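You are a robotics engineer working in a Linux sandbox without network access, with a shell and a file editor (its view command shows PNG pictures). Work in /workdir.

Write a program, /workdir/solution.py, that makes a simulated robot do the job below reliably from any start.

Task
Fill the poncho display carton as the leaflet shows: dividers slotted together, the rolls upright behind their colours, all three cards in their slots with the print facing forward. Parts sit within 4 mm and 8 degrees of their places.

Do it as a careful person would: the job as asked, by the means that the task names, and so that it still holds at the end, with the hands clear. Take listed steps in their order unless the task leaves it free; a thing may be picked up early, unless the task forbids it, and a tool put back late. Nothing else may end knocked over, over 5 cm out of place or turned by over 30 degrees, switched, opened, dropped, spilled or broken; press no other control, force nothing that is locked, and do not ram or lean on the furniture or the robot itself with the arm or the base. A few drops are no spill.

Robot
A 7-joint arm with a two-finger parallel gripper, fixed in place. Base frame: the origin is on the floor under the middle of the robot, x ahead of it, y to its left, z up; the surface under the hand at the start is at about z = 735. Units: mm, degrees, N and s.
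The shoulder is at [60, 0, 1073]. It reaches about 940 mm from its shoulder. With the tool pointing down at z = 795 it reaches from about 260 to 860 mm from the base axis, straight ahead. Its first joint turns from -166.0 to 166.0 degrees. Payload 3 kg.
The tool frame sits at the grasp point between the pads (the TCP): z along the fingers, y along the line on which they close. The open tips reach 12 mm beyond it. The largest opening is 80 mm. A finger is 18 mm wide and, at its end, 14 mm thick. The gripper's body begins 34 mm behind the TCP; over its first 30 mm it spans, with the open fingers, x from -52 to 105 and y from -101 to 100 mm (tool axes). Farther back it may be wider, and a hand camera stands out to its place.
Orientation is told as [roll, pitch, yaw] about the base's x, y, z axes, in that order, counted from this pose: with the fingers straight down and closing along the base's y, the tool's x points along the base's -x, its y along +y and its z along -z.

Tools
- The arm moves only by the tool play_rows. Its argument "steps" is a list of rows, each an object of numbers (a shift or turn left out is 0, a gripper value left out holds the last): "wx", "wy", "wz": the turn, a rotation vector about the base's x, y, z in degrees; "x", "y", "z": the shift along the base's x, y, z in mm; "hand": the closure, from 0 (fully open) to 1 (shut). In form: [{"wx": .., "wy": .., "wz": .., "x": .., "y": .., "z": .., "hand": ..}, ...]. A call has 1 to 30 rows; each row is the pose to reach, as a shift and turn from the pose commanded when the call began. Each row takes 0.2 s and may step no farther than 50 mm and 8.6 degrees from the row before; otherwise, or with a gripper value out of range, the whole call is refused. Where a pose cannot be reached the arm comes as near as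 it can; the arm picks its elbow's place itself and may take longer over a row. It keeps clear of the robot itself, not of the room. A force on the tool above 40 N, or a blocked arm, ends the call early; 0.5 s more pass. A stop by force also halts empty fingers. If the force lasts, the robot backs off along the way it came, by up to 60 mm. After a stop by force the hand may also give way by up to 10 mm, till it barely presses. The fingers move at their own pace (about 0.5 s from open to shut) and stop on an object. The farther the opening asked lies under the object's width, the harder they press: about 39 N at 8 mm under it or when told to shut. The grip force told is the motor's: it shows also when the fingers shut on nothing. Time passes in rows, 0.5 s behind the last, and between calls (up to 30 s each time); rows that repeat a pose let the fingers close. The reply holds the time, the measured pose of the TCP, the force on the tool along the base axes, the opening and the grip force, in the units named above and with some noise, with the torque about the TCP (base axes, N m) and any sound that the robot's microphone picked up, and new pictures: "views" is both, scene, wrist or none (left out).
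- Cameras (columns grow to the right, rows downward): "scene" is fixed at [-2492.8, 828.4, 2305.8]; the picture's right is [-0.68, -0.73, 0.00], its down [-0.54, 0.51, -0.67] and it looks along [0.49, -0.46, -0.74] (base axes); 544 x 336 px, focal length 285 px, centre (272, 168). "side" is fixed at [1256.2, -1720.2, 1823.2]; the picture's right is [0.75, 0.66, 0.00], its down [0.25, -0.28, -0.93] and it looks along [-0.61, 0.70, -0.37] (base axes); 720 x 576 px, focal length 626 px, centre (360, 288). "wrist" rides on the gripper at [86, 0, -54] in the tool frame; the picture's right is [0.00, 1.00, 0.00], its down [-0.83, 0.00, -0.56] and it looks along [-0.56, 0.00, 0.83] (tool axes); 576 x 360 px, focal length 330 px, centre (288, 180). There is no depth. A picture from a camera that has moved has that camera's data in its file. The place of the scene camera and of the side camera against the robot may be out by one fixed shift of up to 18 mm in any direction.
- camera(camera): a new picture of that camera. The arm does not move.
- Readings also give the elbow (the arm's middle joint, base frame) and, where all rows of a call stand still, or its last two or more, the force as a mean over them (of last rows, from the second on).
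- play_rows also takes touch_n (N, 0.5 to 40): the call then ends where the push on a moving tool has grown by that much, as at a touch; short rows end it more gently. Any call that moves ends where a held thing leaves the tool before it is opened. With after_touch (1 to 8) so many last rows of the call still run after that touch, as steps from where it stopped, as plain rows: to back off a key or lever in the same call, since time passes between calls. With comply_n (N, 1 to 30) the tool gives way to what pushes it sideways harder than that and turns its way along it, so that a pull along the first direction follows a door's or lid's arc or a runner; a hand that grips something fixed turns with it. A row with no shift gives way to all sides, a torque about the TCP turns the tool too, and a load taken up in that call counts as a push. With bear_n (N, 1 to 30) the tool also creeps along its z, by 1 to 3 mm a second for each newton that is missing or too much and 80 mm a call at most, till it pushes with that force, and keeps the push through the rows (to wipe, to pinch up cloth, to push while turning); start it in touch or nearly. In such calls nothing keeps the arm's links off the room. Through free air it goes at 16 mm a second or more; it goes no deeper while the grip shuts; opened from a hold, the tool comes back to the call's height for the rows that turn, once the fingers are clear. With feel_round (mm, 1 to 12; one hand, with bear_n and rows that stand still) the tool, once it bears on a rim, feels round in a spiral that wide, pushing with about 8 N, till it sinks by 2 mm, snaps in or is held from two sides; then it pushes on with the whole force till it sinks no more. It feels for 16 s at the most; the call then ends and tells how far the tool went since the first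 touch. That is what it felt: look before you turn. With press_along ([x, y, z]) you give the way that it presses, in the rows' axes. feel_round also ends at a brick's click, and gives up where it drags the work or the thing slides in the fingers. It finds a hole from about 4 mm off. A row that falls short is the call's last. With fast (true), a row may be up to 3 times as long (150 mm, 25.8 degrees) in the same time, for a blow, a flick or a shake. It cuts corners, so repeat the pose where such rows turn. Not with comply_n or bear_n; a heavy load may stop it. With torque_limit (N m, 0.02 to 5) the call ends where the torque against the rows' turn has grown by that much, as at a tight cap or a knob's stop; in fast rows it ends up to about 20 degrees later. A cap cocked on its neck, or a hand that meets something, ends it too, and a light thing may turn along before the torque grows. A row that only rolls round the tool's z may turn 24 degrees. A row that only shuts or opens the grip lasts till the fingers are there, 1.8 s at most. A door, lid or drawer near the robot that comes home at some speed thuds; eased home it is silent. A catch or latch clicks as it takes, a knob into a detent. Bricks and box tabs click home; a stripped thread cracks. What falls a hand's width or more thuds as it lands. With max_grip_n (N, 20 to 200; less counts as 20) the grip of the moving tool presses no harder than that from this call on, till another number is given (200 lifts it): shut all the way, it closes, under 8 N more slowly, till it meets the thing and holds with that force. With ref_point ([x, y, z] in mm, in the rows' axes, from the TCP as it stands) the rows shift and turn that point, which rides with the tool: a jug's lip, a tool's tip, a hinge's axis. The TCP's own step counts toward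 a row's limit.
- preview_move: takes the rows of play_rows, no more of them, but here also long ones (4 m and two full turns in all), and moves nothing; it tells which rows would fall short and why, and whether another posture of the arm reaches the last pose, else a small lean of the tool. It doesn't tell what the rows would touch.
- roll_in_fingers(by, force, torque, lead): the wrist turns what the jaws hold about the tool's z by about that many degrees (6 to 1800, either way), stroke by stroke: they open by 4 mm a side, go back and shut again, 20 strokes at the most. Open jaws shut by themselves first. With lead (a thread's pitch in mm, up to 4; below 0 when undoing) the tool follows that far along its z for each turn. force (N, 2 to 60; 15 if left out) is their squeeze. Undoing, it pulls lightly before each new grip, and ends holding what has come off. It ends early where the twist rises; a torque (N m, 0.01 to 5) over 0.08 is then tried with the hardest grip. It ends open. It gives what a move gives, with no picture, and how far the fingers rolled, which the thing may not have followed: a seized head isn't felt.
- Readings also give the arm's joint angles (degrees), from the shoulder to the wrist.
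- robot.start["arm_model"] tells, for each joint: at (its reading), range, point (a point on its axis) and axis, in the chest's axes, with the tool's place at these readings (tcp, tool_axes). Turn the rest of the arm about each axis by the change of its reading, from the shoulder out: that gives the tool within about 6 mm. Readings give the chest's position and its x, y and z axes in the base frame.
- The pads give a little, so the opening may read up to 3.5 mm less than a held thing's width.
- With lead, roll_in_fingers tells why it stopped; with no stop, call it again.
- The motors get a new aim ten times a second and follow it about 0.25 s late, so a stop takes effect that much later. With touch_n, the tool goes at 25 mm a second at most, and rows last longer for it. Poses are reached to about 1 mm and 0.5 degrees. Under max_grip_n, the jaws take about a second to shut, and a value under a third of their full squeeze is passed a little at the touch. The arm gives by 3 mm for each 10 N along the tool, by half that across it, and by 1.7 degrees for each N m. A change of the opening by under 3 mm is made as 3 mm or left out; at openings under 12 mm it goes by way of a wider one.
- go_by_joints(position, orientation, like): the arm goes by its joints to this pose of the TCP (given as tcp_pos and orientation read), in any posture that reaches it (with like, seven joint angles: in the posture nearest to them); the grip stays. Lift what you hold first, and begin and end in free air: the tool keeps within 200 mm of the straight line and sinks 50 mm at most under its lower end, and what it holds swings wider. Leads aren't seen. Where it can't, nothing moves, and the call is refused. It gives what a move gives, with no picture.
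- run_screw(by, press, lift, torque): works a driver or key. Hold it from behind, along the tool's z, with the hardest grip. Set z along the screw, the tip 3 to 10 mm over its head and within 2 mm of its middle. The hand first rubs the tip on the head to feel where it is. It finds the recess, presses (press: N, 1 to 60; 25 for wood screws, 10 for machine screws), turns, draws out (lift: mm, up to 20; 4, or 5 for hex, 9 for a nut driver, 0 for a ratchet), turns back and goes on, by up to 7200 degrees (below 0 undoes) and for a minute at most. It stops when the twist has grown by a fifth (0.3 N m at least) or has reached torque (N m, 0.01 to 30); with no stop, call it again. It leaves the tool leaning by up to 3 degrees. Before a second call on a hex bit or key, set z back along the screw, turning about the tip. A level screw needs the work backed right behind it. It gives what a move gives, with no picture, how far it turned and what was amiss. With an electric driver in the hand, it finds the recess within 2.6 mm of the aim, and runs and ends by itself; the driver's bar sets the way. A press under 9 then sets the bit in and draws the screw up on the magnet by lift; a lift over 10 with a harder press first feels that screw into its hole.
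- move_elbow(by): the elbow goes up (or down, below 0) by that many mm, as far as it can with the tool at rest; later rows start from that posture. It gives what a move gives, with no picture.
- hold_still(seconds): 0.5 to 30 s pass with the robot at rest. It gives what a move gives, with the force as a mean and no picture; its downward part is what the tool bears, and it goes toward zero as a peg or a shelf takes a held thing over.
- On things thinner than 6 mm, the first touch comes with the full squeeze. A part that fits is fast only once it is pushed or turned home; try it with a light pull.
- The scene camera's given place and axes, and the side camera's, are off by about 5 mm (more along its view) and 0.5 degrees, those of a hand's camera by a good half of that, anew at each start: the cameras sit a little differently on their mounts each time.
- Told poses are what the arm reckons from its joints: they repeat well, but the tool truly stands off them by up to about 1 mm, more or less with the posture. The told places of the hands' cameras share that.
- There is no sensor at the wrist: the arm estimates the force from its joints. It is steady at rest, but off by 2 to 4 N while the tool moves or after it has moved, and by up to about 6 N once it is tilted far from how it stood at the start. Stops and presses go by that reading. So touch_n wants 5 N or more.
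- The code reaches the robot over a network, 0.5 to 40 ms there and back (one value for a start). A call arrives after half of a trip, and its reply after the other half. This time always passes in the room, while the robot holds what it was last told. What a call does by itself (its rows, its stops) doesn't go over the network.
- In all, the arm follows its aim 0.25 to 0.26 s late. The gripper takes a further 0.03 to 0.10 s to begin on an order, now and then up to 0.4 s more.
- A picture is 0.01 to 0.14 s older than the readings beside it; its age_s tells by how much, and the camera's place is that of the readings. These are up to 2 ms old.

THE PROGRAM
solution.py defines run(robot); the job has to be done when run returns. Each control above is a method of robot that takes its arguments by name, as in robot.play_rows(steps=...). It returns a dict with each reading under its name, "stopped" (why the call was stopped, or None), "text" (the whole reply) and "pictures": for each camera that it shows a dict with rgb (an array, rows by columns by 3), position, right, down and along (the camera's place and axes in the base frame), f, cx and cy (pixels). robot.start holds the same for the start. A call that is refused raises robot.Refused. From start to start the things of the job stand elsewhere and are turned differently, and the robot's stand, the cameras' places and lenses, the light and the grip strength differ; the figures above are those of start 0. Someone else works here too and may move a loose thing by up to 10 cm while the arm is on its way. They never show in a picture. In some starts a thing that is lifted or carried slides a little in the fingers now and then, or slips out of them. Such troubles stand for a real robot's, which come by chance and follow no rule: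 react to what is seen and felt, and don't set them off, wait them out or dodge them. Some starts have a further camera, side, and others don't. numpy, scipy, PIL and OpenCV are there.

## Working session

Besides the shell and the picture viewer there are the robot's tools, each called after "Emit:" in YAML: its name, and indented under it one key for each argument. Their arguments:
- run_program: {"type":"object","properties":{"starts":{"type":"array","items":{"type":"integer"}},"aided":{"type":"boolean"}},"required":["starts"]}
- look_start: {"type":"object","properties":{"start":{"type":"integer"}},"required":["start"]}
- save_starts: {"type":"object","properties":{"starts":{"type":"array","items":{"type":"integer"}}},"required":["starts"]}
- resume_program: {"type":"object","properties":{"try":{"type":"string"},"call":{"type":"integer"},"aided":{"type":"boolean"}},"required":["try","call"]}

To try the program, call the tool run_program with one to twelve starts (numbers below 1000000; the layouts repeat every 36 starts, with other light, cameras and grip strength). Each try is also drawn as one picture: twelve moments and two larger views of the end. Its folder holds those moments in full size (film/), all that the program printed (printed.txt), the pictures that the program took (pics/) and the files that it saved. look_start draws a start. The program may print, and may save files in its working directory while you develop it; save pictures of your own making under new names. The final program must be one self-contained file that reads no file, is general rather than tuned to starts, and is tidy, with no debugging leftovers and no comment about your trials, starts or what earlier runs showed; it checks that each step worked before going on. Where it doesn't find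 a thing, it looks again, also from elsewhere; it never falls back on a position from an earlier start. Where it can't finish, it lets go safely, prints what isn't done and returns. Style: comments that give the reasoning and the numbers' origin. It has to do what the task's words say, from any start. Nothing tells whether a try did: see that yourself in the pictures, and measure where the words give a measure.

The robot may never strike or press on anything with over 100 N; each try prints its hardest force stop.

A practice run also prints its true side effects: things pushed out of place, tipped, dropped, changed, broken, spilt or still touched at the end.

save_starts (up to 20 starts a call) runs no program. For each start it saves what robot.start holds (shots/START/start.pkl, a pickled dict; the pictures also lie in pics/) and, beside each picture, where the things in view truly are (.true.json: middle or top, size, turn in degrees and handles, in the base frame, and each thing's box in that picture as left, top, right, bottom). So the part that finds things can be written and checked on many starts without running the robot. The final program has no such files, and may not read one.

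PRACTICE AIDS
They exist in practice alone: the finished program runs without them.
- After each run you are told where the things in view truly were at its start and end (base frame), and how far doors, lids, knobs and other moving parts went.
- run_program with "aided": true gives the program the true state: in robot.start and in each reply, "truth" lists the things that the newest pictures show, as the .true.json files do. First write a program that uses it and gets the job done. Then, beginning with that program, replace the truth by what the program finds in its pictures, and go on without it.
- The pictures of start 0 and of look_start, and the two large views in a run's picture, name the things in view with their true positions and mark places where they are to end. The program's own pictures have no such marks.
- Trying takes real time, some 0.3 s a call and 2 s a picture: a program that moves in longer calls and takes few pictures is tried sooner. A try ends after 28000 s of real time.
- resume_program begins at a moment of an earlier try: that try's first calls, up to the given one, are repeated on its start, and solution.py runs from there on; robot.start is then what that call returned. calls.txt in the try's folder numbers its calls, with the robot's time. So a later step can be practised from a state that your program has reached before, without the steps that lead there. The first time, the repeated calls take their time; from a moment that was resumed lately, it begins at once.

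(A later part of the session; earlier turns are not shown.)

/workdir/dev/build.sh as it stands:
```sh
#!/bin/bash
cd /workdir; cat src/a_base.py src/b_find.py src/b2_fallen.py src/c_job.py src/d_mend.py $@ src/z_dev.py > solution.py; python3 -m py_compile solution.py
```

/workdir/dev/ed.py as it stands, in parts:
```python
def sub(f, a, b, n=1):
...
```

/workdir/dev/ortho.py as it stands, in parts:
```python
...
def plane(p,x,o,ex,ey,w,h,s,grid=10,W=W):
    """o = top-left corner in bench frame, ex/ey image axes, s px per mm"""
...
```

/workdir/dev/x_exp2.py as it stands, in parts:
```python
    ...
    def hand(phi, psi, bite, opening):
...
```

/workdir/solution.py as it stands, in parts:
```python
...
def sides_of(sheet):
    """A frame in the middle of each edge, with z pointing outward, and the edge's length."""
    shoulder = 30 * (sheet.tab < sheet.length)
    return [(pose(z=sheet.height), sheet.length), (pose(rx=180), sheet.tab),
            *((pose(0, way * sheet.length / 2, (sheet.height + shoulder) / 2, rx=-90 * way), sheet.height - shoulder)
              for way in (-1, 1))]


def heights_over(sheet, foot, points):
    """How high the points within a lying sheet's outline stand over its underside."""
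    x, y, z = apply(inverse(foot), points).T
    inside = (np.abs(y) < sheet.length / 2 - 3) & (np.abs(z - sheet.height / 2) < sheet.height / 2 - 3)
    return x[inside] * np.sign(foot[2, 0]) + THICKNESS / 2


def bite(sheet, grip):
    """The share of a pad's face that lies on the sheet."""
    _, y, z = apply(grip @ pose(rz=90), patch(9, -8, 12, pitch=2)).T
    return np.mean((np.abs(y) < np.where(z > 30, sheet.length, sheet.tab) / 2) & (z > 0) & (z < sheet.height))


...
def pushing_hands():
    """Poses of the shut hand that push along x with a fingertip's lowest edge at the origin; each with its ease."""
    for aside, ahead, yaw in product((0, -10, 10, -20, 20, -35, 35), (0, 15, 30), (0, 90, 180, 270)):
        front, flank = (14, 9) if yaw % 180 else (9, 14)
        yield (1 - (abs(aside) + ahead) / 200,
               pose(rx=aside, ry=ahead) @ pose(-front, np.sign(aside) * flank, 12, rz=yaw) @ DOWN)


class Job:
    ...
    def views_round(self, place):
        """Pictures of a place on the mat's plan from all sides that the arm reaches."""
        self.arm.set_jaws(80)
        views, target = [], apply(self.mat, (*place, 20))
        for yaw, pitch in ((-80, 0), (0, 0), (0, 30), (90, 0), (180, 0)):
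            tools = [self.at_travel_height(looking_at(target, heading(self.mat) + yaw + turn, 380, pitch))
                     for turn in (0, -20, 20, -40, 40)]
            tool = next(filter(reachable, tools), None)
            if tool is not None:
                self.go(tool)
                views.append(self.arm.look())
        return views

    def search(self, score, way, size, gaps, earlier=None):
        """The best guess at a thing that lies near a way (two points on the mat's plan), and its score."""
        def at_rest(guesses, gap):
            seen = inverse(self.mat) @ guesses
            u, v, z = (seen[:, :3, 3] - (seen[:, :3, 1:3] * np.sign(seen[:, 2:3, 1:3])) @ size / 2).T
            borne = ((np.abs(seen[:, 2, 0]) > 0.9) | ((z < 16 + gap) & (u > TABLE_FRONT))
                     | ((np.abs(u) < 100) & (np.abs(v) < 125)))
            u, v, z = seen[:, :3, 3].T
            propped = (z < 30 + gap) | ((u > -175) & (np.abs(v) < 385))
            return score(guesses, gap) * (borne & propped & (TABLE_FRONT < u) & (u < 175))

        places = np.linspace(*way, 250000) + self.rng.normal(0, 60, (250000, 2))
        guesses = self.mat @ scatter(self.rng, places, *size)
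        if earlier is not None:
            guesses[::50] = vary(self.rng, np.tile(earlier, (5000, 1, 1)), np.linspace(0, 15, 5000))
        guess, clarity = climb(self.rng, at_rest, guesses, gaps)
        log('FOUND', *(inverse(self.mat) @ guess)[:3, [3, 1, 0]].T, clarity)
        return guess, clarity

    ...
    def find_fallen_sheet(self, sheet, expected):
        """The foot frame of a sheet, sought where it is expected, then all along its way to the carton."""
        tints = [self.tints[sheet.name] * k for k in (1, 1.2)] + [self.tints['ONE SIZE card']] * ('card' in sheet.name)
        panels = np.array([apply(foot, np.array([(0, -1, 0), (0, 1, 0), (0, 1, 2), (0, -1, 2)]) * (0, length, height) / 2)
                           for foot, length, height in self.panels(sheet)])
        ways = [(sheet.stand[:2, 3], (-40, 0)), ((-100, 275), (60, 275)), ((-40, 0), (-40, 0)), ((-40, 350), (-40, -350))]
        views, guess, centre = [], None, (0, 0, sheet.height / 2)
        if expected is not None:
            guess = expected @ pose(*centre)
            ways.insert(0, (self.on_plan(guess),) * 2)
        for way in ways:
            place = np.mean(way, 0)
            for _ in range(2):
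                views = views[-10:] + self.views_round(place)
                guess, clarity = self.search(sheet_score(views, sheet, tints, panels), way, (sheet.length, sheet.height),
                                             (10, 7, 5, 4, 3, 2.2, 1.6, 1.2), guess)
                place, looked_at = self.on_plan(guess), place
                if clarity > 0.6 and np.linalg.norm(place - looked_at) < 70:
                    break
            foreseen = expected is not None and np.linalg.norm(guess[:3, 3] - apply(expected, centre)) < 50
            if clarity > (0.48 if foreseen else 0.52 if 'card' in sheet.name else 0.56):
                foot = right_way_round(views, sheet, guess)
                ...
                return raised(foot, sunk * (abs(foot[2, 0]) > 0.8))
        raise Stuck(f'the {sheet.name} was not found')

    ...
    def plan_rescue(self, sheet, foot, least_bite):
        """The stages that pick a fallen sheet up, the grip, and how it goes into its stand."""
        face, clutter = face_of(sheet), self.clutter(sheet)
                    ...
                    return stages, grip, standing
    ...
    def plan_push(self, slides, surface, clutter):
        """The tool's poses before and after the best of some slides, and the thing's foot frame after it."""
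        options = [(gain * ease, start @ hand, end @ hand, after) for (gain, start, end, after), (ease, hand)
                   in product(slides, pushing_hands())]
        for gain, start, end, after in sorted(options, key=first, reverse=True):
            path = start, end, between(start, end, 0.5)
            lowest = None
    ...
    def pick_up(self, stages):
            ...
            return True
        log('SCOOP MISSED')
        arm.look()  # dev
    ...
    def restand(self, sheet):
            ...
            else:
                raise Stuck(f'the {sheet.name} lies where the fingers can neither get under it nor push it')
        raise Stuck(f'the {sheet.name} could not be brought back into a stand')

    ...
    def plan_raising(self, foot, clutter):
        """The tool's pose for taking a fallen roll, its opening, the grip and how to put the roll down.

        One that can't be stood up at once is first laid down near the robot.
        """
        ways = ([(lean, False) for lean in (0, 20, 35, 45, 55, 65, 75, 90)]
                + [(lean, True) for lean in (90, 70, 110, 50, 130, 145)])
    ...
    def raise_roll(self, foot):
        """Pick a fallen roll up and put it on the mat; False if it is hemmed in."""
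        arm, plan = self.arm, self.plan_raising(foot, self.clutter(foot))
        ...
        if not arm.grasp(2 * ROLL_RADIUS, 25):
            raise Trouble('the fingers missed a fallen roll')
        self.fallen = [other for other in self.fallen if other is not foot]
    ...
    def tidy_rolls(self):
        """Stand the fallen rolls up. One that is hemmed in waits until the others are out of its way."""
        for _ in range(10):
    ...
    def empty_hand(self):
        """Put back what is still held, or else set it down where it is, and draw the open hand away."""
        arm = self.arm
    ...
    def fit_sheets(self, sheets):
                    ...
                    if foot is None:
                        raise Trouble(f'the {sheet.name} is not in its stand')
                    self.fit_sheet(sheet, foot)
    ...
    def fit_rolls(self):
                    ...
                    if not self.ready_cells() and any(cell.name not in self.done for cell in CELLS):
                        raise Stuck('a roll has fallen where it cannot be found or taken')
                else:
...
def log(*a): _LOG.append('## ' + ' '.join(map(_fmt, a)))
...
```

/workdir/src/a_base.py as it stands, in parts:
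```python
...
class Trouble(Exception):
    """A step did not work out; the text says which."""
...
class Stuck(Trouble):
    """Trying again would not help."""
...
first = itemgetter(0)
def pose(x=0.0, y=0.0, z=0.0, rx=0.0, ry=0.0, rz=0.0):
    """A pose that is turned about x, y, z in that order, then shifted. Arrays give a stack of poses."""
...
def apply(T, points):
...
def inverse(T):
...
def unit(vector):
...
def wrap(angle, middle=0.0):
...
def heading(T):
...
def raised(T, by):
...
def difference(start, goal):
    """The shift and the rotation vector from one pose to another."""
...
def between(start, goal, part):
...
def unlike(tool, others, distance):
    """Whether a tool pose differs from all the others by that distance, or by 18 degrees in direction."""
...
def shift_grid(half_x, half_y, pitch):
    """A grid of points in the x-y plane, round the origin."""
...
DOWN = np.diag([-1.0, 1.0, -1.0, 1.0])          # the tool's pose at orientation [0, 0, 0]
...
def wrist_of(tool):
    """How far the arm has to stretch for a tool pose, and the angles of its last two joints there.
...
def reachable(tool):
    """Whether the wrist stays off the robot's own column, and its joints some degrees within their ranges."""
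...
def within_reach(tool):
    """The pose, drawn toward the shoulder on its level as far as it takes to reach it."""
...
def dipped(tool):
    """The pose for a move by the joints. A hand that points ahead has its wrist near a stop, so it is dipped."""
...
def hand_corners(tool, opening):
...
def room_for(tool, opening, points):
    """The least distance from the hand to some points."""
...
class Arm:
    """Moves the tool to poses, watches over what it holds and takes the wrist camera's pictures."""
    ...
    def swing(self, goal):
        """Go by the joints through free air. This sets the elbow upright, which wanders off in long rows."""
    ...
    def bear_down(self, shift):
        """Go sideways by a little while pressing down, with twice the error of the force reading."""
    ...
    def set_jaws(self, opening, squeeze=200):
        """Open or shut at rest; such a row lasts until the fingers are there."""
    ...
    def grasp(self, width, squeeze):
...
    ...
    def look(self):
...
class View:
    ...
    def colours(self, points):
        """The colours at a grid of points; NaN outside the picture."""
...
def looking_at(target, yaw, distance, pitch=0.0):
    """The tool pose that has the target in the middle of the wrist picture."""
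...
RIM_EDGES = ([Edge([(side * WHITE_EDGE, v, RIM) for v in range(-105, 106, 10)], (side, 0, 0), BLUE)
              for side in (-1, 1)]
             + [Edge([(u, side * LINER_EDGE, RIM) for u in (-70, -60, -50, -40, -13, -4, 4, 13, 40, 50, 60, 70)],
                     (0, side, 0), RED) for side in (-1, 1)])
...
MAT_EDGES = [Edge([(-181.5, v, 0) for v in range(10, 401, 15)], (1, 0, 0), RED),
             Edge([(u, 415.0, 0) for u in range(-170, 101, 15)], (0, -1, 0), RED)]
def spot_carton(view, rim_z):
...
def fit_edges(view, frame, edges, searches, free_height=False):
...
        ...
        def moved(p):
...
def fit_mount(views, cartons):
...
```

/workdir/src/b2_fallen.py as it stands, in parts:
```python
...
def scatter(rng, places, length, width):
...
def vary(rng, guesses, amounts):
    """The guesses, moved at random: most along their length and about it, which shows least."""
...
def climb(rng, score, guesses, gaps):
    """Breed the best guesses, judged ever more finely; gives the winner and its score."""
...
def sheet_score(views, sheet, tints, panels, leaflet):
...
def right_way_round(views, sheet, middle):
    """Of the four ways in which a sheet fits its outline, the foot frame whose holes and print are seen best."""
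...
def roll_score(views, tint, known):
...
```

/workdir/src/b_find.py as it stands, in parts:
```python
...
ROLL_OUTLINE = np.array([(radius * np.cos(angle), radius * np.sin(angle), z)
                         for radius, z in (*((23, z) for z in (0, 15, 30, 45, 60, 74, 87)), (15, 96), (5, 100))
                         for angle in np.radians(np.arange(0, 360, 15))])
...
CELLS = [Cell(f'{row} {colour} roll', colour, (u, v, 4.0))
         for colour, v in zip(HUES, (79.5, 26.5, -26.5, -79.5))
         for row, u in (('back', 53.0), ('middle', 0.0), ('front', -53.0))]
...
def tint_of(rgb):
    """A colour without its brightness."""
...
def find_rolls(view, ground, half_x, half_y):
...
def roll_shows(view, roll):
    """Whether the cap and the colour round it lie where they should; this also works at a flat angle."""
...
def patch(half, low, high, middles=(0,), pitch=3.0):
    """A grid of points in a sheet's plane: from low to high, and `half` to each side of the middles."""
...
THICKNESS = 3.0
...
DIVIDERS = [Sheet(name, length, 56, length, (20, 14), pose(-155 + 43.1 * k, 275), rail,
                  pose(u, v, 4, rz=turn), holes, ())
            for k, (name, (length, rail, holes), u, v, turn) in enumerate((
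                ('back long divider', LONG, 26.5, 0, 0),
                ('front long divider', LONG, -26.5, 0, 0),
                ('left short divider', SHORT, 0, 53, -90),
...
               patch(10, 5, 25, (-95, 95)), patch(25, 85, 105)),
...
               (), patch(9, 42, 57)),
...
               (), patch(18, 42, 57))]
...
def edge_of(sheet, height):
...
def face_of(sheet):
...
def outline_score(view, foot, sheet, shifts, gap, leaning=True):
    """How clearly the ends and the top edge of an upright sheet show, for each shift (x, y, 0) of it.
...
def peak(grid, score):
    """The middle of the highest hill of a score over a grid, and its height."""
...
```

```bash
            self.move(rest=1, opening=opening, max_grip_n=squeeze)

    def grasp(self, width, squeeze):
        """Shut the jaws; True if they hold something of that width. The pads give by up to 3.5 mm."""
        self.set_jaws(0, squeeze)
        if max(1.0, width - 4.0) < self.opening < width + 2.0:
            self.held_width = self.opening
        return self.held_width is not None

    def look(self):
        """A wrist picture. It is older than the readings, so the arm first rests for two rows."""
        self.move(rest=2, views='wrist')
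        return View(self.reply['pictures']['wrist'], self.tool, self.mount)


# ---------------------------------------------------------------- pictures

CAMERA_IN_TOOL = np.array([86.0, 0.0, -54.0])
CAMERA_TILT = 34.2
RED, GREEN, BLUE = 0, 1, 2


class View:
    """One wrist picture, with the camera's pose.

    Colours are compared as ratios (differences of logarithms), because light and colour cast vary.
    The 10 levels that are added before each logarithm keep the grain of dark pixels out.
    """

    def __init__(self, picture, tool, mount):
        self.rgb = np.asarray(picture['rgb'], np.float32)
        self.focal = picture['f']
        self.centre = np.array([picture['cx'], picture['cy']]) - 0.5    # counted from the first pixel's middle
        axes = np.array([picture['right'], picture['down'], picture['along']]).T
        self.told = pose(*apply(tool, CAMERA_IN_TOOL))
        self.told[:3, :3] = Rotation.from_matrix(axes).as_matrix()
        self.camera = self.told @ mount

    def project(self, points, camera=None):
        seen = apply(inverse(self.camera if camera is None else camera), points)
        return self.centre + self.focal * seen[..., :2] / np.maximum(seen[..., 2:], 1.0)

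    def colours(self, points):
        """The colours at a grid of points; NaN outside the picture."""
        pixels = self.project(points).astype(np.float32)
        flat = pixels.reshape(-1, pixels.shape[-2], 2)
        found = cv2.remap(self.rgb, flat[..., 0], flat[..., 1], cv2.INTER_LINEAR,
                          borderMode=cv2.BORDER_CONSTANT, borderValue=(np.nan,) * 3)
        return found.reshape(*pixels.shape[:-1], 3)

    def plan(self, frame, half_x, half_y, pitch):
        """The picture as a map of the frame's x-y plane, with the x of its rows and the y of its columns."""
        grid = shift_grid(half_x, half_y, pitch)
        return self.colours(apply(frame, grid)), grid[:, 0, 0], grid[0, :, 1]

    def on_level(self, pixel, z):
        """Where the ray through a pixel meets the level z."""
        ray = self.camera[:3, :3] @ [*((np.asarray(pixel) - self.centre) / self.focal), 1.0]
        return self.camera[:3, 3] + ray * (z - self.camera[2, 3]) / ray[2]


def looking_at(target, yaw, distance, pitch=0.0):
    """The tool pose that has the target in the middle of the wrist picture."""
    tool = pose(rz=yaw) @ pose(ry=pitch) @ DOWN
    tilt = np.radians(CAMERA_TILT)
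    spot = CAMERA_IN_TOOL + distance * np.array([-np.sin(tilt), 0.0, np.cos(tilt)])
    tool[:3, 3] = target - tool[:3, :3] @ spot
    return tool


def shifted(image, rows, columns):
    """image[r + rows, c + columns] at each place r, c; 0 beyond the border."""
    move = np.float32([[1, 0, -columns], [0, 1, -rows]])
    return cv2.warpAffine(image, move, image.shape[1::-1])


def fall_along(view, frame, spots, across, along, channel, search):
    """Where one colour channel falls most steeply across a line, within `search` mm of each of the spots.

    Gives the offsets along `across` and the falls (log ratio over 2.4 mm), 0 where none is seen.
    The profiles are sampled every 0.1 mm, and reach 15 samples beyond the search on each side.
    """
    offsets = np.arange(-search - 1.5, search + 1.55, 0.1)
    grid = (spots[:, None, None] + np.linspace(-1, 1, 7)[:, None, None] * along + offsets[:, None] * across)
    level = view.colours(apply(frame, grid))[..., channel].mean(1)
    whole = np.isfinite(level).all(1)
    level = np.nan_to_num(level)
    slope = -np.gradient(cv2.GaussianBlur(level, (0, 1), 4.0, borderType=cv2.BORDER_REPLICATE), axis=1)
    best = 15 + slope[:, 15:-15].argmax(1)
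    index = np.arange(len(spots))
    fall = np.log((level[index, best - 12] + 10) / (level[index, best + 12] + 10))
    inside = (best > 15) & (best < len(offsets) - 16)
    return offsets[best], np.where(whole & inside, fall, 0.0)


# ---------------------------------------------------------------- seeing the carton and the mat

TABLE = 735.0           # the table's height in the base frame
TABLE_TO_MAT = 11.0     # the mat lies on a board
RIM = 63.0              # the carton's height
# Four edges on the rim keep their contrast in any light: the outer ones of the white strips in the long walls,
# where blue falls, and of the brown liner in the short walls, where red falls toward the green skin.
# The liner's spots leave out the places where the dividers meet it.
WHITE_EDGE, LINER_EDGE = 82.0, 111.3
Edge = namedtuple('Edge', 'spots across channel')
RIM_EDGES = ([Edge([(side * WHITE_EDGE, v, RIM) for v in range(-105, 106, 10)], (side, 0, 0), BLUE)
              for side in (-1, 1)]
             + [Edge([(u, side * LINER_EDGE, RIM) for u in (-70, -60, -50, -40, -13, -4, 4, 13, 40, 50, 60, 70)],
                     (0, side, 0), RED) for side in (-1, 1)])
# The mat's front and left edges, where the wooden board gives way to blue.
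MAT_EDGES = [Edge([(-181.5, v, 0) for v in range(10, 401, 15)], (1, 0, 0), RED),
             Edge([(u, 415.0, 0) for u in range(-170, 101, 15)], (0, -1, 0), RED)]


def spot_carton(view, rim_z):
    """The carton frame, roughly: the place and turn at which the weakest of the rim's four edges shows best."""
    middle = view.on_level(view.centre, rim_z)
    matches, pitch = [], 2.0
    for yaw in range(0, 180, 2):
        frame = pose(*middle, rz=yaw)
        colours, x, y = view.plan(frame, 400, 400, pitch)
        level = np.log(colours + 10)
        blue, green = level[..., BLUE].copy(), level[..., GREEN] - level[..., RED]
        score = np.inf
        for side in (-1, 1):
            # Each contrast is averaged along its wall, over 210 and 140 mm.
            white = np.clip(np.nan_to_num(blue - shifted(blue, 2 * side, 0)), -0.5, 0.5)
            white = cv2.dilate(cv2.blur(white, (105, 1)), np.ones((3, 1)))
            liner = np.clip(np.nan_to_num(green - shifted(green, 0, -2 * side)), -0.5, 0.5)
            liner = cv2.dilate(cv2.blur(liner, (1, 71)), np.ones((1, 3)))
            score = np.minimum(score, np.minimum(shifted(white, side * (WHITE_EDGE - 2) / pitch, 0),
                                                 shifted(liner, 0, side * (LINER_EDGE + 2) / pitch)))
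        row, column = np.unravel_index(score.argmax(), score.shape)
        matches.append((score[row, column], frame @ pose(x[row], y[column], -RIM)))
    carton = max(matches, key=first)[1]
    # The rim looks the same from behind; the carton's front is the side toward the robot.
    return carton if carton[:2, 0] @ carton[:2, 3] > 0 else carton @ pose(rz=180)


def edge_marks(view, frame, edges, search):
    """Pixels where an edge shows with a contrast of a quarter or more, each with its edge's point and direction."""
    marks = []
    for spots, across, channel in edges:
        spots, across = np.array(spots, float), np.array(across)
        along = np.abs(across[[1, 0, 2]])
        offset, fall = fall_along(view, frame, spots, across, 4.0 * along, channel, search)
        pixels = view.project(apply(frame, spots + offset[:, None] * across))
        marks += [(*pixel, *spot, *along) for pixel, spot in zip(pixels[fall > 0.25], spots[fall > 0.25])]
    return np.array(marks).reshape(-1, 8)


def mark_errors(view, camera, frame, marks):
    """How many pixels each mark lies beside its edge."""
    start = view.project(apply(frame, marks[:, 2:5]), camera)
    way = view.project(apply(frame, marks[:, 2:5] + marks[:, 5:]), camera) - start
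    off = marks[:, :2] - start
    return (way[:, 0] * off[:, 1] - way[:, 1] * off[:, 0]) / np.linalg.norm(way, axis=1)


def fit_edges(view, frame, edges, searches, free_height=False):
    """The frame whose edges fit one picture, sought ever more narrowly, and how many marks agree with it.

    The count is that of the edges along x or of those along y, whichever is less. The loss is a robust one,
    as fingers and parts hide stretches of the edges.
    """
    for search in searches:
        marks = edge_marks(view, frame, edges, search)
        if len(marks) < 12:
            return frame, 0

        def moved(p):
            return frame @ pose(p[0], p[1], p[3] * free_height, rz=p[2])

        fit = least_squares(lambda p: np.r_[mark_errors(view, view.camera, moved(p), marks), 0.02 * p],
                            np.zeros(4), loss='soft_l1', f_scale=0.3)
        frame = moved(fit.x)
    return frame, int(marks[np.abs(fit.fun[:-4]) < 0.8, 5:7].sum(0).min())


def fit_mount(views, cartons):
    """The camera's true place on its mount, the carton frame and the median error, from several views of the rim."""
    marks = [edge_marks(view, carton, RIM_EDGES, 1.5) for view, carton in zip(views, cartons)]

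    def unpack(p):
        return pose(*p[:6]), cartons[0] @ pose(*p[6:9], rz=p[9])

    def errors(p):
        mount, carton = unpack(p)
        return np.concatenate([mark_errors(view, view.told @ mount, carton, seen)
                               for view, seen in zip(views, marks)])

    fit = least_squares(errors, np.zeros(10), loss='soft_l1', f_scale=0.3)
    fit = least_squares(errors, fit.x, loss='cauchy', f_scale=0.4)
    return *unpack(fit.x), np.median(np.abs(fit.fun))
EOF
cat > src/b_find.py <<'EOF'


# ---------------------------------------------------------------- the rolls

ROLL_RADIUS, ROLL_HEIGHT = 23.0, 100.0
CAP_HEIGHT = 97.8       # the edge of the black cap, which is 12 mm across, on the roll's domed top
ROLL_GRIP = 78.0        # over the label, and high enough for the fingertips to stay out of the cells
ROLL_OUTLINE = np.array([(radius * np.cos(angle), radius * np.sin(angle), z)
                         for radius, z in (*((23, z) for z in (0, 15, 30, 45, 60, 74, 87)), (15, 96), (5, 100))
                         for angle in np.radians(np.arange(0, 360, 15))])
# Each colour's hue, and how far a colour cast may shift it; in the order of the marks on the carton's front.
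HUES = {'yellow': (47, 17), 'red': (357, 20), 'blue': (220, 30), 'green': (125, 45)}
Roll = namedtuple('Roll', 'colour place tint')
Cell = namedtuple('Cell', 'name colour place')
# The dividers make cells of 53 mm on the carton's floor, which is 4 mm thick.
CELLS = [Cell(f'{row} {colour} roll', colour, (u, v, 4.0))
         for colour, v in zip(HUES, (79.5, 26.5, -26.5, -79.5))
         for row, u in (('back', 53.0), ('middle', 0.0), ('front', -53.0))]


def colour_name(rgb):
    hue = cv2.cvtColor(np.float32([[rgb]]), cv2.COLOR_RGB2HSV)[0, 0, 0]
    return next((name for name, (middle, spread) in HUES.items() if abs(wrap(hue - middle)) < spread), None)


def tint_of(rgb):
    """A colour without its brightness."""
    level = rgb.mean(-1, keepdims=True)
    return (rgb - level) / (level + 3)


def find_rolls(view, ground, half_x, half_y):
    """The rolls that stand on the ground frame's x-y plane: black caps with one colour all round them."""
    frame = ground @ pose(z=CAP_HEIGHT)
    colours, x, y = view.plan(frame, half_x + 14, half_y + 14, 1.0)
    chroma = np.nan_to_num(np.ptp(colours, axis=2))
    angles = np.radians(np.arange(0, 360, 30))
    circle = np.c_[np.cos(angles), np.sin(angles)]
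    spokes = np.c_[circle, np.zeros(len(circle))]
    # Two of the twelve points on the ring, 10 mm from the middle, may lie in a glint.
    ring = np.sort([shifted(chroma, *(10.0 * way)) for way in circle], axis=0)[2]
    score = cv2.blur((ring - cv2.blur(chroma, (5, 5))) / (ring + 30), (3, 3))
    rolls = []
    while score.max() > 0.3:
        row, column = np.unravel_index(score.argmax(), score.shape)
        cv2.circle(score, (int(column), int(row)), 15, 0, -1)
        middle = np.array([x[row], y[column], 0.0])
        round_cap = np.nan_to_num(view.colours(apply(frame, middle + 10.0 * spokes)))
        names = [colour_name(rgb) for rgb in round_cap]
        colour = max(HUES, key=names.count)
        if names.count(colour) < 10:
            continue
        # Centre on the cap's edge, which lies where the brightness has risen half way along each spoke.
        radii = np.arange(1.5, 10.5, 0.1)
        for _ in range(2):
            level = np.nan_to_num(view.colours(apply(frame, middle + spokes[:, None] * radii[:, None])).max(2))
            half = (level[:, :5].mean(1) + level[:, -5:].mean(1)) / 2
            edge = radii[0] + 0.1 * (level < half[:, None]).sum(1)
            middle = middle + 2 * (edge[:, None] * spokes).mean(0)
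        dark = level[:, 0].mean() < 0.7 * np.median(level[:, -1])
        if dark and 4.2 < edge.mean() < 7.5 and edge.std() < 1.0:
            rolls.append(Roll(colour, apply(ground, middle), np.median(tint_of(round_cap), 0)))
    return rolls


def roll_shows(view, roll):
    """Whether the cap and the colour round it lie where they should; this also works at a flat angle."""
    sideways = 11.0 * unit(np.cross(roll.place - view.camera[:3, 3], (0, 0, 1)))
    cap, *beside = np.nan_to_num(view.colours(roll.place + [0, 0, CAP_HEIGHT] + np.outer((0, -1, 1), sideways)))
    return all(colour_name(rgb) == roll.colour and np.ptp(cap) < 0.5 * np.ptp(rgb) for rgb in beside)


# ---------------------------------------------------------------- the dividers and cards

def patch(half, low, high, middles=(0,), pitch=3.0):
    """A grid of points in a sheet's plane: from low to high, and `half` to each side of the middles."""
    return np.array([(0, middle + y, z) for middle in middles
                     for y in np.linspace(-half, half, int(2 * half / pitch) + 1)
                     for z in np.linspace(low, high, int((high - low) / pitch) + 1)])


THICKNESS = 3.0
TAB_HEIGHT = 30.0       # of the header card's tab; also the depth of the slots for the cards
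RAIL = 12.0             # the height of a stand: two rails, 16 mm wide in all, with a gap of 4 mm
# tab:    the length of the foot
# depths: how far under the top edge to grip, the best first; the fingertips have to stay over the rim
# stand:  the foot frame in its stand, against the mat, and rail: that stand's length
# seat:   the foot frame in the carton, against the carton
# holes:  points in the slits or beside the tab, and ink: points in the print; they tell which way round it lies
Sheet = namedtuple('Sheet', 'name length height tab depths stand rail seat holes ink')
LONG = 221, 120, patch(1.5, 32, 52, (-53, 0, 53), 1.5)
SHORT = 154, 140, patch(1.5, 4, 24, (-26.5, 26.5), 1.5)
# In the order in which they stand on the mat, from the front, so that none hides the next one.
DIVIDERS = [Sheet(name, length, 56, length, (20, 14), pose(-155 + 43.1 * k, 275), rail,
                  pose(u, v, 4, rz=turn), holes, ())
            for k, (name, (length, rail, holes), u, v, turn) in enumerate((
                ('back long divider', LONG, 26.5, 0, 0),
                ('front long divider', LONG, -26.5, 0, 0),
                ('left short divider', SHORT, 0, 53, -90),
                ('middle short divider', SHORT, 0, 0, -90),
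                ('right short divider', SHORT, 0, -53, -90)))]
# The cards stand with their print to the front, so they go into their slots without being turned.
CARDS = [Sheet('header card', 220, 122, 160, (24, 18, 12), pose(116, 275), 120, pose(84, 0, RIM - TAB_HEIGHT),
               patch(10, 5, 25, (-95, 95)), patch(25, 85, 105)),
         Sheet('ONE SIZE card', 52, 66, 52, (8,), pose(69, 220), 40, pose(-84, -55, RIM - TAB_HEIGHT),
               (), patch(9, 42, 57)),
         Sheet('NEW card', 52, 66, 52, (8,), pose(69, 330), 40, pose(-84, 55, RIM - TAB_HEIGHT),
               (), patch(18, 42, 57))]


def is_card(sheet):
    return len(sheet.ink) > 0


def edge_of(sheet, height):
    return np.linspace((0, -sheet.length / 2, height), (0, sheet.length / 2, height), 23)


def face_of(sheet):
    face = patch(sheet.length / 2, 0, sheet.height, pitch=4)
    return face[(np.abs(face[:, 1]) <= sheet.tab / 2) | (face[:, 2] >= TAB_HEIGHT)]


def outline_score(view, foot, sheet, shifts, gap, leaning=True):
    """How clearly the ends and the top edge of an upright sheet show, for each shift (x, y, 0) of it.

    The sheet is seen from -x. Colours are compared `gap` mm to either side of each edge, and the contrasts are
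    multiplied, so that every edge has to show. With `leaning`, the shift along x is that of the top alone.
    """
    def contrast(points, across):
        share = np.ones_like(points)
        if leaning:
            share[:, 0] = points[:, 2] / sheet.height
        spots = shifts[..., None, :] * share + points
        inner, outer = (np.log(view.colours(apply(foot, spots + way * gap * np.array(across))) + 10)
                        for way in (-1, 1))
        return np.nan_to_num(np.abs(inner - outer).max(-1)).clip(0, 0.6).mean(-1)

    # The ends are judged on the tab where there is one; else near the top, which no neighbour hides.
    heights = (6.0, 26.0) if sheet.tab < sheet.length else (sheet.height - 22, sheet.height - 3)
    score = 1.0
    for side in (-1, 1):
        end, corner = side * sheet.tab / 2, side * sheet.length / 2
        score = score * contrast(np.linspace(*((-THICKNESS / 2, end, z) for z in heights), 8), (0, side, 0))
        score = score * contrast(np.linspace(*((THICKNESS / 2, part * corner, sheet.height)
                                               for part in (0.4, 0.9)), 8), (1, 0, 0))
    return score ** 0.25


def peak(grid, score):
    """The middle of the highest hill of a score over a grid, and its height."""
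    top = np.unravel_index(score.argmax(), score.shape)
    weight = np.maximum(score - 0.8 * score[top], 0) * (np.linalg.norm(grid - grid[top], axis=-1) < 3.0) + 1e-12
    return (grid * weight[..., None]).sum((0, 1)) / weight.sum(), score[top]
EOF
cat > src/b2_fallen.py <<'EOF'


# ---------------------------------------------------------------- seeing what has fallen
# A fallen part may lie any way, so many guesses at its pose are held against pictures from all sides.
# A guess is a frame in the part's middle, with y along its length; for a sheet, x is its normal.
# A score judges a stack of guesses from 0 to 1; it forgives errors of about `gap` mm.

def scatter(rng, places, length, width):
    """Guesses in the mat frame at places on its plan: flat, steep, sloping or on end.

    They rest on the mat, on the stands, on the carton or on the rolls; the likelier ways are drawn more often.
    """
    count = len(places)
    lean = rng.choice((0, 0, 45, 90, 90, 135), count) + rng.normal(0, 14, count)
    slope = rng.normal(0, rng.choice((4, 20), count)) + 90 * (rng.random(count) < 0.06)
    turn = rng.choice((0, 180), count) + rng.normal(0, rng.choice((5, 90), count))
    support = rng.choice((0, 0, 0, 10, 10, 10, 62, 62, 100), count)
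    guesses = pose(*places.T, rx=slope, rz=turn) @ pose(ry=lean)
    guesses[:, 2, 3] = np.abs(guesses[:, 2, 1:3]) @ (length, width) / 2 + support
    return guesses


def vary(rng, guesses, amounts):
    """The guesses, moved at random: most along their length and about it, which shows least."""
    steps = rng.normal(size=(len(guesses), 6)) * (0.6, 1.2, 0.6, 0.5, 1.5, 0.5)
    return guesses @ pose(*(steps.T * amounts))


def climb(rng, score, guesses, gaps):
    """Breed the best guesses, judged ever more finely; gives the winner and its score."""
    def rate(guesses, gap):
        return np.concatenate([score(guesses[index:index + 5000], gap) for index in range(0, len(guesses), 5000)])

    for stage, gap in enumerate(gaps):
        # Of guesses that are alike only the best goes on, so that one false hill can't crowd out the others.
        guesses = guesses[np.argsort(-rate(guesses, gap))]
        niches = np.round(guesses[:, :3, 1:] * (2, 2, 1 / 15)).astype(int)
        guesses = guesses[np.sort(np.unique(niches, axis=0, return_index=True)[1])[:max(20, 2500 >> stage)]]
        for _ in range(5 + 2 * stage):
            brood = vary(rng, np.repeat(guesses, 16, 0), np.tile(np.linspace(0, gap, 16), len(guesses)))
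            scores = rate(brood, gap).reshape(-1, 16)
            guesses = brood[16 * np.arange(len(guesses)) + scores.argmax(1)]
    return guesses[scores.max(1).argmax()], scores.max()


def look_up(view, image, middles, axes, points):
    """The image's values at points given along each guess's axes; NaN outside the picture."""
    turn = view.camera[:3, :3].astype(np.float32)
    seen = np.float32(points) @ (np.float32(axes) @ turn) + np.float32(middles - view.camera[:3, 3])[:, None] @ turn
    pixels = seen[..., :2] * (view.focal / np.maximum(seen[..., 2:], 1)) + view.centre
    return cv2.remap(image, np.float32(pixels), None, cv2.INTER_LINEAR,
                     borderMode=cv2.BORDER_CONSTANT, borderValue=(np.nan,) * 4)


def likeness(view, tint):
    """How well each pixel's tint agrees: 1 up to 35 % off, as light and shade make it, and 0 from 60 % on."""
    off = np.linalg.norm(tint_of(view.rgb) - tint, axis=2) / max(np.linalg.norm(tint), 0.3)
    return np.float32(2.4 - 4 * off).clip(0, 1)


def blank_out(image, view, points):
    """Make the outline of some points count neither for a guess nor against it."""
    cv2.fillConvexPoly(image, cv2.convexHull(np.int32(np.round(view.project(points)))), (np.nan,) * 4)


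def sheet_score(views, sheet, tints, panels, leaflet):
    """A score for a sheet: each of its four edges has to show, with the sheet's tint on the inner side.

    Stands and table are as brown as a divider, so edges that known panels explain count only a third.
    The leaflet is as white as a card and shows pictures of all parts, so it is left out.
    """
    images = []
    for view in views:
        unexplained = np.ones(view.rgb.shape[:2], np.uint8)
        cv2.polylines(unexplained, np.int32(np.round(view.project(panels))), True, 0)
        images.append(cv2.merge([np.log(view.rgb[..., RED] + 10), np.log(view.rgb[..., BLUE] + 10),
                                 cv2.distanceTransform(unexplained, cv2.DIST_L2, 3).clip(0, 50),
                                 np.max([likeness(view, tint) for tint in tints], 0)]))
        blank_out(images[-1], view, leaflet)
    half = np.array([sheet.length, sheet.height]) / 2
    face = np.array([(x * sheet.tab / 2, y * half[1], 0) for x in (-0.8, -0.4, 0, 0.4, 0.8) for y in (-0.6, 0, 0.6)])

    def score(guesses, gap):
        middles, axes = guesses[:, :3, 3], guesses[:, :3, [1, 2, 0]].transpose(0, 2, 1)
        count = 4 if gap > 6 else 8
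        spread = (np.arange(count) + 0.5) / count * 2 - 1
        total = 1.0
        for out, way in ((1, -1), (1, 1), (0, -1), (0, 1)):     # the foot, the top and the two ends
            along, outward, length = axes[:, 1 - out], way * axes[:, out], half[1 - out]
            centres = middles + half[out] * outward
            if sheet.tab < sheet.length and (out, way) == (1, -1):
                length = sheet.tab / 2
            elif sheet.tab < sheet.length and out == 0:
                centres, length = centres + TAB_HEIGHT / 2 * along, length - TAB_HEIGHT / 2
            points = [(length * part, step, 0) for step in (-gap, gap) for part in spread]
            found, weights = 0.0, 0.7       # the head start marks down an edge that few pictures show
            for view, image in zip(views, images):
                # Compare across the edge as this camera sees it; a picture that sees the sheet edge-on counts little.
                across = np.cross(along, view.camera[:3, 3] - centres)
                across /= np.linalg.norm(across, axis=1, keepdims=True)
                facing, thick = (across * outward).sum(1), THICKNESS * np.abs((across * axes[:, 2]).sum(1))
                across *= np.sign(facing)[:, None]
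                inner, outer = np.split(look_up(view, image, centres + across * thick[:, None] / 2,
                                                np.stack([along, across, outward], 1), points), 2, 1)
                fresh = ((inner[..., 2] + outer[..., 2] - 2 * gap - 2) / 3).clip(0.35, 1)
                edge = fresh * inner[..., 3] * (np.abs(inner - outer)[..., :2].mean(-1) / 0.2).clip(0, 1)
                weight = ((np.abs(facing) * half[out] + thick) / (3 * gap + 4)).clip(0, 1)
                found = found + weight * np.nan_to_num(edge).mean(1)
                weights = weights + weight * np.isfinite(edge).mean(1)
            total = total * (0.1 + found / weights)
        # Print and slits may take up three tenths of the face.
        alike = np.stack([look_up(view, image, middles, axes, face)[..., 3] for view, image in zip(views, images)])
        alike = np.nansum(alike, (0, 2)) / (np.isfinite(alike).sum((0, 2)) + 1)
        return total ** 0.25 * np.minimum(alike / 0.7, 1) ** 2
    return score


def right_way_round(views, sheet, middle):
    """Of the four ways in which a sheet fits its outline, the foot frame whose holes and print are seen best."""
    def evidence(foot, view):
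        sight = unit(apply(inverse(foot), view.camera[:3, 3]) - (0, 0, sheet.height / 2))[0]
        plain = np.median(np.log(view.colours(apply(foot, patch(sheet.tab / 2 - 4, 6, sheet.height - 4))) + 10), 0)

        def oddness(points):
            return np.abs(np.log(view.colours(apply(foot, points)) + 10) - plain).mean(1).clip(0, 0.5).mean()

        # Print that is due but shows no more than grain does speaks against that way.
        holes = oddness(sheet.holes) if len(sheet.holes) else 0.0
        ink = oddness(sheet.ink) - 0.06 if is_card(sheet) and sight < 0 else 0.0
        return np.nan_to_num(sight ** 2 * (holes + ink))

    feet = [middle @ pose(rx=over, rz=turn) @ pose(z=-sheet.height / 2) for over in (0, 180) for turn in (0, 180)]
    log('WAYS', np.array([sum(evidence(foot, view) for view in views) for foot in feet]))
    return max(feet, key=lambda foot: sum(evidence(foot, view) for view in views))


def roll_patches(gap):
    """Points (along, across, toward the camera) on a roll's two coloured bands, on its label and round it.

    The label reaches from 19 to 57 mm over the foot, which tells the foot from the top.
    """
    def skin(heights, inset=gap):
        return [(z - 50, (ROLL_RADIUS - inset) * np.sin(angle), (ROLL_RADIUS - inset) * np.cos(angle))
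                for z in heights for angle in np.radians((-80, -40, 0, 40, 80))]

    round_it = [(z - 50, side * (ROLL_RADIUS + gap), 0) for z in (10, 68, 80) for side in (-1, 1)]
    ends = [(-50 - gap, 0, ROLL_RADIUS + gap), (-50 - gap, 0, -ROLL_RADIUS - gap), (50 + gap, 0, 0)]
    return skin((1 + gap, 18 - gap)), skin((59 + gap, 87 - gap)), skin((19 + gap, 57 - gap), 0), round_it + ends


def roll_score(views, tint, known):
    """A score for a roll: its tint on both bands, and neither on the label nor round it. Known rolls are left out."""
    masks = []
    for view in views:
        masks.append(likeness(view, tint))
        for outline in known:
            blank_out(masks[-1], view, outline)

    def score(guesses, gap):
        patches = roll_patches(gap)
        member = np.repeat(np.eye(4), [len(points) for points in patches], 0)
        middles, along = guesses[:, :3, 3], guesses[:, :3, 1]
        right, seen = 0.0, 4.0      # the head start marks down a patch that few pictures show
        for view, mask in zip(views, masks):
            across = np.cross(view.camera[:3, 3] - middles, along)
            across /= np.linalg.norm(across, axis=1, keepdims=True)
            axes = np.stack([along, across, np.cross(along, across)], 1)
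            found = look_up(view, mask, middles, axes, np.vstack(patches))
            right = right + np.nan_to_num(np.abs(found - member[:, 2:].sum(1))) @ member
            seen = seen + np.isfinite(found) @ member
        return (right / seen).prod(1)
    return score
EOF
```

```text
(no output)
```

```bash
cd /workdir; cat > src/c_job.py <<'EOF'


# ---------------------------------------------------------------- the workplace

TRAVEL = 230.0      # the TCP's height over the mat on its way: a held roll then passes 50 mm over those that stand
# In the mat frame: the front of the first stand, the board's front and sides, and the table's front.
FRONT_RAIL, BOARD_FRONT, BOARD_SIDE, TABLE_FRONT = -163.0, -185.0, 421.0, -225.0
CARTON_DEPTH, CARTON_WIDTH = 180.0, 230.0
RIM_OUTLINE = np.array([(u, side * CARTON_WIDTH / 2, RIM) for side in (-1, 1) for u in range(-90, 91, 10)]
                       + [(side * CARTON_DEPTH / 2, v, RIM) for side in (-1, 1) for v in range(-110, 111, 10)])
# The leaflet stands behind the mat and leans back by 30 degrees.
LEAFLET = np.array([(167 + 0.58 * z, v, z) for v in range(-210, 211, 15) for z in range(0, 200, 15)])


class Workplace:
    """Knows where things are, and moves the hand among them."""

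    def __init__(self, robot):
        self.arm = Arm(robot)
        self.carton = self.mat = None
        self.rolls = []         # those that stand on the mat
        self.fallen = []        # the foot frames of those that don't
        self.done = []          # the names of the parts that are in the carton
        self.tints = {}         # how each part's colour looks in this light
        self.travel = TRAVEL

    def at_travel_height(self, tool):
        return within_reach(raised(dipped(tool), max(0.0, self.carton[2, 3] + self.travel - tool[2, 3])))

    def approachable(self, tool):
        """Whether the arm can come down to a pose from travel height without its last joint running out."""
        high = self.at_travel_height(tool)
        (*_, before), (*_, after) = wrist_of(high), wrist_of(tool)
        return (reachable(high) and reachable(raised(tool, 40)) and abs(after - before) < 90 and -195 < after < 108
                and unlike(tool, self.arm.unreached, 100))

    def move(self, *path, **options):
        """A move that nothing should stop."""
        if not self.arm.move(*path, **options):
            raise Trouble(f'the arm was {self.arm.stopped}')

    def go(self, tool):
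        """Up, across and down to a pose in free air."""
        arm = self.arm
        if arm.aim[2, 3] < self.carton[2, 3] + self.travel - 15:
            self.move(self.at_travel_height(arm.aim))
        high = self.at_travel_height(tool)
        if not arm.swing(high):
            raise Trouble(f'the arm was {arm.stopped}')
        if tool[2, 3] < high[2, 3] - 1:
            self.move(tool, touch_n=15)

    def let_go(self, opening):
        self.arm.set_jaws(opening)
        self.move(within_reach(raised(self.arm.aim, 40)), step=12)
        self.travel = TRAVEL

    def look_at(self, frame, point, yaw, distance, pitch=0.0):
        self.go(looking_at(apply(frame, point), heading(frame) + yaw, distance, pitch))
        return self.arm.look()

    def on_plan(self, frame):
        """A frame's u and v on the mat."""
        return (inverse(self.mat) @ frame)[:2, 3]

    def empty_cells(self):
        return [cell for cell in CELLS if cell.name not in self.done]

    def roll_outlines(self, but=None):
        places = ([roll.place for roll in self.rolls if roll is not but]
                  + [apply(self.carton, cell.place) for cell in CELLS if cell.name in self.done])
        return ([place + ROLL_OUTLINE for place in places]
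                + [apply(foot, ROLL_OUTLINE) for foot in self.fallen if foot is not but])

    def obstacles(self, but=None):
        """Points on all that a hand may meet when it works from above."""
        return np.vstack([apply(self.mat, LEAFLET), apply(self.carton, RIM_OUTLINE), *self.roll_outlines(but)])

    def panels(self, but=None):
        """The carton's walls, the edges of board and table, the rails and the sheets: foot frame, length, height."""
        panels = ([(self.carton @ pose(u), CARTON_WIDTH, RIM) for u in (-90, -79, 79, 90)]
                  + [(self.carton @ pose(0, v, rz=90), CARTON_DEPTH, RIM) for v in (-113, 113)]
                  + [(self.mat @ pose(BOARD_FRONT, z=-TABLE_TO_MAT), 2 * BOARD_SIDE, TABLE_TO_MAT),
                     (self.mat @ pose(TABLE_FRONT, z=-TABLE_TO_MAT - 30), 1000, 30)])
        for sheet in DIVIDERS + CARDS:
            panels += [(self.mat @ sheet.stand @ pose(u), sheet.rail, RAIL) for u in (-8, 8)]
            if sheet is not but:
                foot = self.carton @ sheet.seat if sheet.name in self.done else self.mat @ sheet.stand
                panels.append((foot, sheet.length, sheet.height))
        return panels

    def clutter(self, but=None):
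        """Points on all that a hand may meet when it comes in low; too close for a finger to fit between."""
        return np.vstack([self.obstacles(but), *(apply(foot, patch(length / 2, height % 11, height, pitch=11))
                                                 for foot, length, height in self.panels(but))])

    def room(self, tool, opening, clutter):
        """How far the hand stays from the clutter, the board and the table; 0 out of reach."""
        u, v, z = apply(inverse(self.mat), hand_corners(tool, opening)).T
        off_board = np.max([z, BOARD_FRONT - u, np.abs(v) - BOARD_SIDE], 0)
        off_ground = np.minimum(off_board, np.maximum(z + TABLE_TO_MAT, TABLE_FRONT - u)).min()
        return min(off_ground, room_for(tool, opening, clutter)) if off_ground > 0 and reachable(tool) else 0.0

    def free_spot(self, footprint, grip, opening, clutter):
        """A frame well within the mat, near the robot, with room for a held thing and for the hand."""
        taken = cKDTree(clutter[:, :2])
        places = product(range(-145, 110, 25), range(-380, 200, 20), range(-180, 180, 30))
        for u, v, turn in sorted(places, key=lambda p: np.linalg.norm(apply(self.mat, (*p[:2], 0))) + abs(p[2])):
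            spot, on_mat = self.mat @ pose(u, v, rz=turn), apply(pose(u, v, rz=turn), footprint)
            if (-175 < on_mat[:, 0].min() and on_mat[:, 0].max() < 130 and on_mat[:, 1].min() > -400
                    and taken.query(apply(spot, footprint)[:, :2])[0].min() > 16
                    and self.room(spot @ grip, opening, clutter) > 6 and self.approachable(spot @ grip)):
                return spot
        raise Trouble('there is no room on the mat')

    def find_carton(self):
        """Find the carton from where the hand is, or else along an arc round the robot."""
        arm, rim_z = self.arm, TABLE + TABLE_TO_MAT + RIM
        azimuth = np.degrees(np.arctan2(arm.tool[1, 3], arm.tool[0, 3]))
        for turn in (None, 0, 30, -30, 60, -60):
            if turn is not None:
                arm.swing(looking_at(apply(pose(rz=azimuth + turn), [610, 0, rim_z]), azimuth + turn, 460, 10))
            view = arm.look()
            carton, agree = fit_edges(view, spot_carton(view, rim_z), RIM_EDGES, (5.0, 2.0), True)
            log('spot', agree)
            if agree >= 16:     # two thirds of the marks on the short walls
                self.carton = carton
                return
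        raise Trouble('the carton was not found')

    def calibrate(self):
        """Measure the camera's mount and the carton together.

        The hand turns and tilts between the views: an error of the mount turns with it, the carton doesn't.
        If the carton is moved meanwhile the views disagree, and it begins anew.
        """
        for _ in range(3):
            self.find_carton()
            views, cartons = [], []
            for point, yaw, distance, pitch in (((0, 0), -60, 280, 0), ((0, 90), 0, 300, 0), ((0, -90), 0, 300, 0),
                                                ((-110, 0), 90, 300, 0), ((50, 0), 90, 300, 0), ((0, 0), 90, 270, 30),
                                                ((0, 0), 180, 280, 0), ((0, 0), 180, 260, 20)):
                view = self.look_at(self.carton, (*point, RIM), yaw, distance, pitch)
                carton, agree = fit_edges(view, self.carton, RIM_EDGES, (8.0, 3.0, 1.5), True)
                if agree >= 12:
                    views.append(view)
                    cartons.append(carton)
            if len(views) >= 6:
                mount, carton, error = fit_mount(views, cartons)
                log('cal', len(views), error, mount[:3, 3], carton[:3, 3], heading(carton))
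                if error < 0.4:     # pixels, which are about a millimetre each
                    self.arm.mount, self.carton = mount, carton
                    return
        raise Trouble('the views of the carton do not agree')

    def follow_carton(self, view, guess):
        """Measure the carton near a guess; True if a third of the short walls shows, as a held part hides much."""
        carton, agree = fit_edges(view, guess, RIM_EDGES, (4.0, 1.5))
        log('track', agree, (inverse(self.carton) @ carton)[:2, 3], heading(inverse(self.carton) @ carton))
        if agree >= 8:
            self.carton = carton
        return agree >= 8

    def check_carton(self, yaw):
        """Measure the carton anew, and search for it if it has been moved.

        The hand is turned as it will be for the next step, so that the arm's own errors are much the same.
        """
        for _ in range(2):
            for distance, pitch in ((300, 0), (400, 25)):
                if self.follow_carton(self.look_at(self.carton, (0, 0, RIM), yaw, distance, pitch), self.carton):
                    return
            for side in (0, 60, -60):
                view = self.look_at(self.carton, (0, side, RIM), yaw, 450, 25)
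                if self.follow_carton(view, spot_carton(view, self.carton[2, 3] + RIM)):
                    log('CARTON MOVED')
                    break
        raise Trouble('the carton was not found')

    def find_mat(self, guess):
        """Measure the mat by its front and left edges; gives the picture, which shows the stands.

        If the edges aren't near the guess, the sheets in their stands are sought from higher up for a better one.
        """
        waiting = [sheet for sheet in DIVIDERS + CARDS if sheet.name not in self.done]
        grid = shift_grid(120, 120, 2.0)

        def match(view, mat):
            shift, clarity = peak(grid, sum(outline_score(view, mat @ sheet.stand, sheet, grid, 2.0, False)
                                            for sheet in waiting))
            return clarity, mat @ pose(*shift)

        self.arm.set_jaws(80)
        for pitch in (0, 10, 20):
            view = self.look_at(guess, (-50, 275, 56), 0, 335, pitch / 2)
            mat, agree = fit_edges(view, guess, MAT_EDGES, (12.0, 2.0))
            log('rack', (inverse(guess) @ mat)[:3, 3], agree)
            if agree >= 10:     # half of the marks on the left edge
                self.mat = mat
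                return view
            view = self.look_at(guess, (-40, 275, 56), 0, 450, pitch)
            guess = max((match(view, guess @ pose(rz=turn)) for turn in range(-20, 21, 2)), key=first)[1]
        raise Trouble('the stands were not found')

    def learn_tints(self, view):
        """Note the sheets' tints while they are in their stands, in case one has to be searched for."""
        def tint(sheet):
            face = patch(0.4 * sheet.length, 0.6 * sheet.height, 0.9 * sheet.height)
            return np.nanmedian(tint_of(view.colours(apply(self.mat @ sheet.stand, face))), 0)

        brown = np.median([tint(sheet) for sheet in DIVIDERS], 0)
        self.tints.update({sheet.name: tint(sheet) if is_card(sheet) else brown for sheet in DIVIDERS + CARDS})


# ---------------------------------------------------------------- fitting the dividers and cards
# The force reading is off by up to 4 N in motion, so a touch is taken at 7 to 9 N, well under what harms card.

class SheetWork(Workplace):
    """Takes sheets from their stands by their faces and puts them into their slots."""

    def see_sheet(self, sheet, foot, reach):
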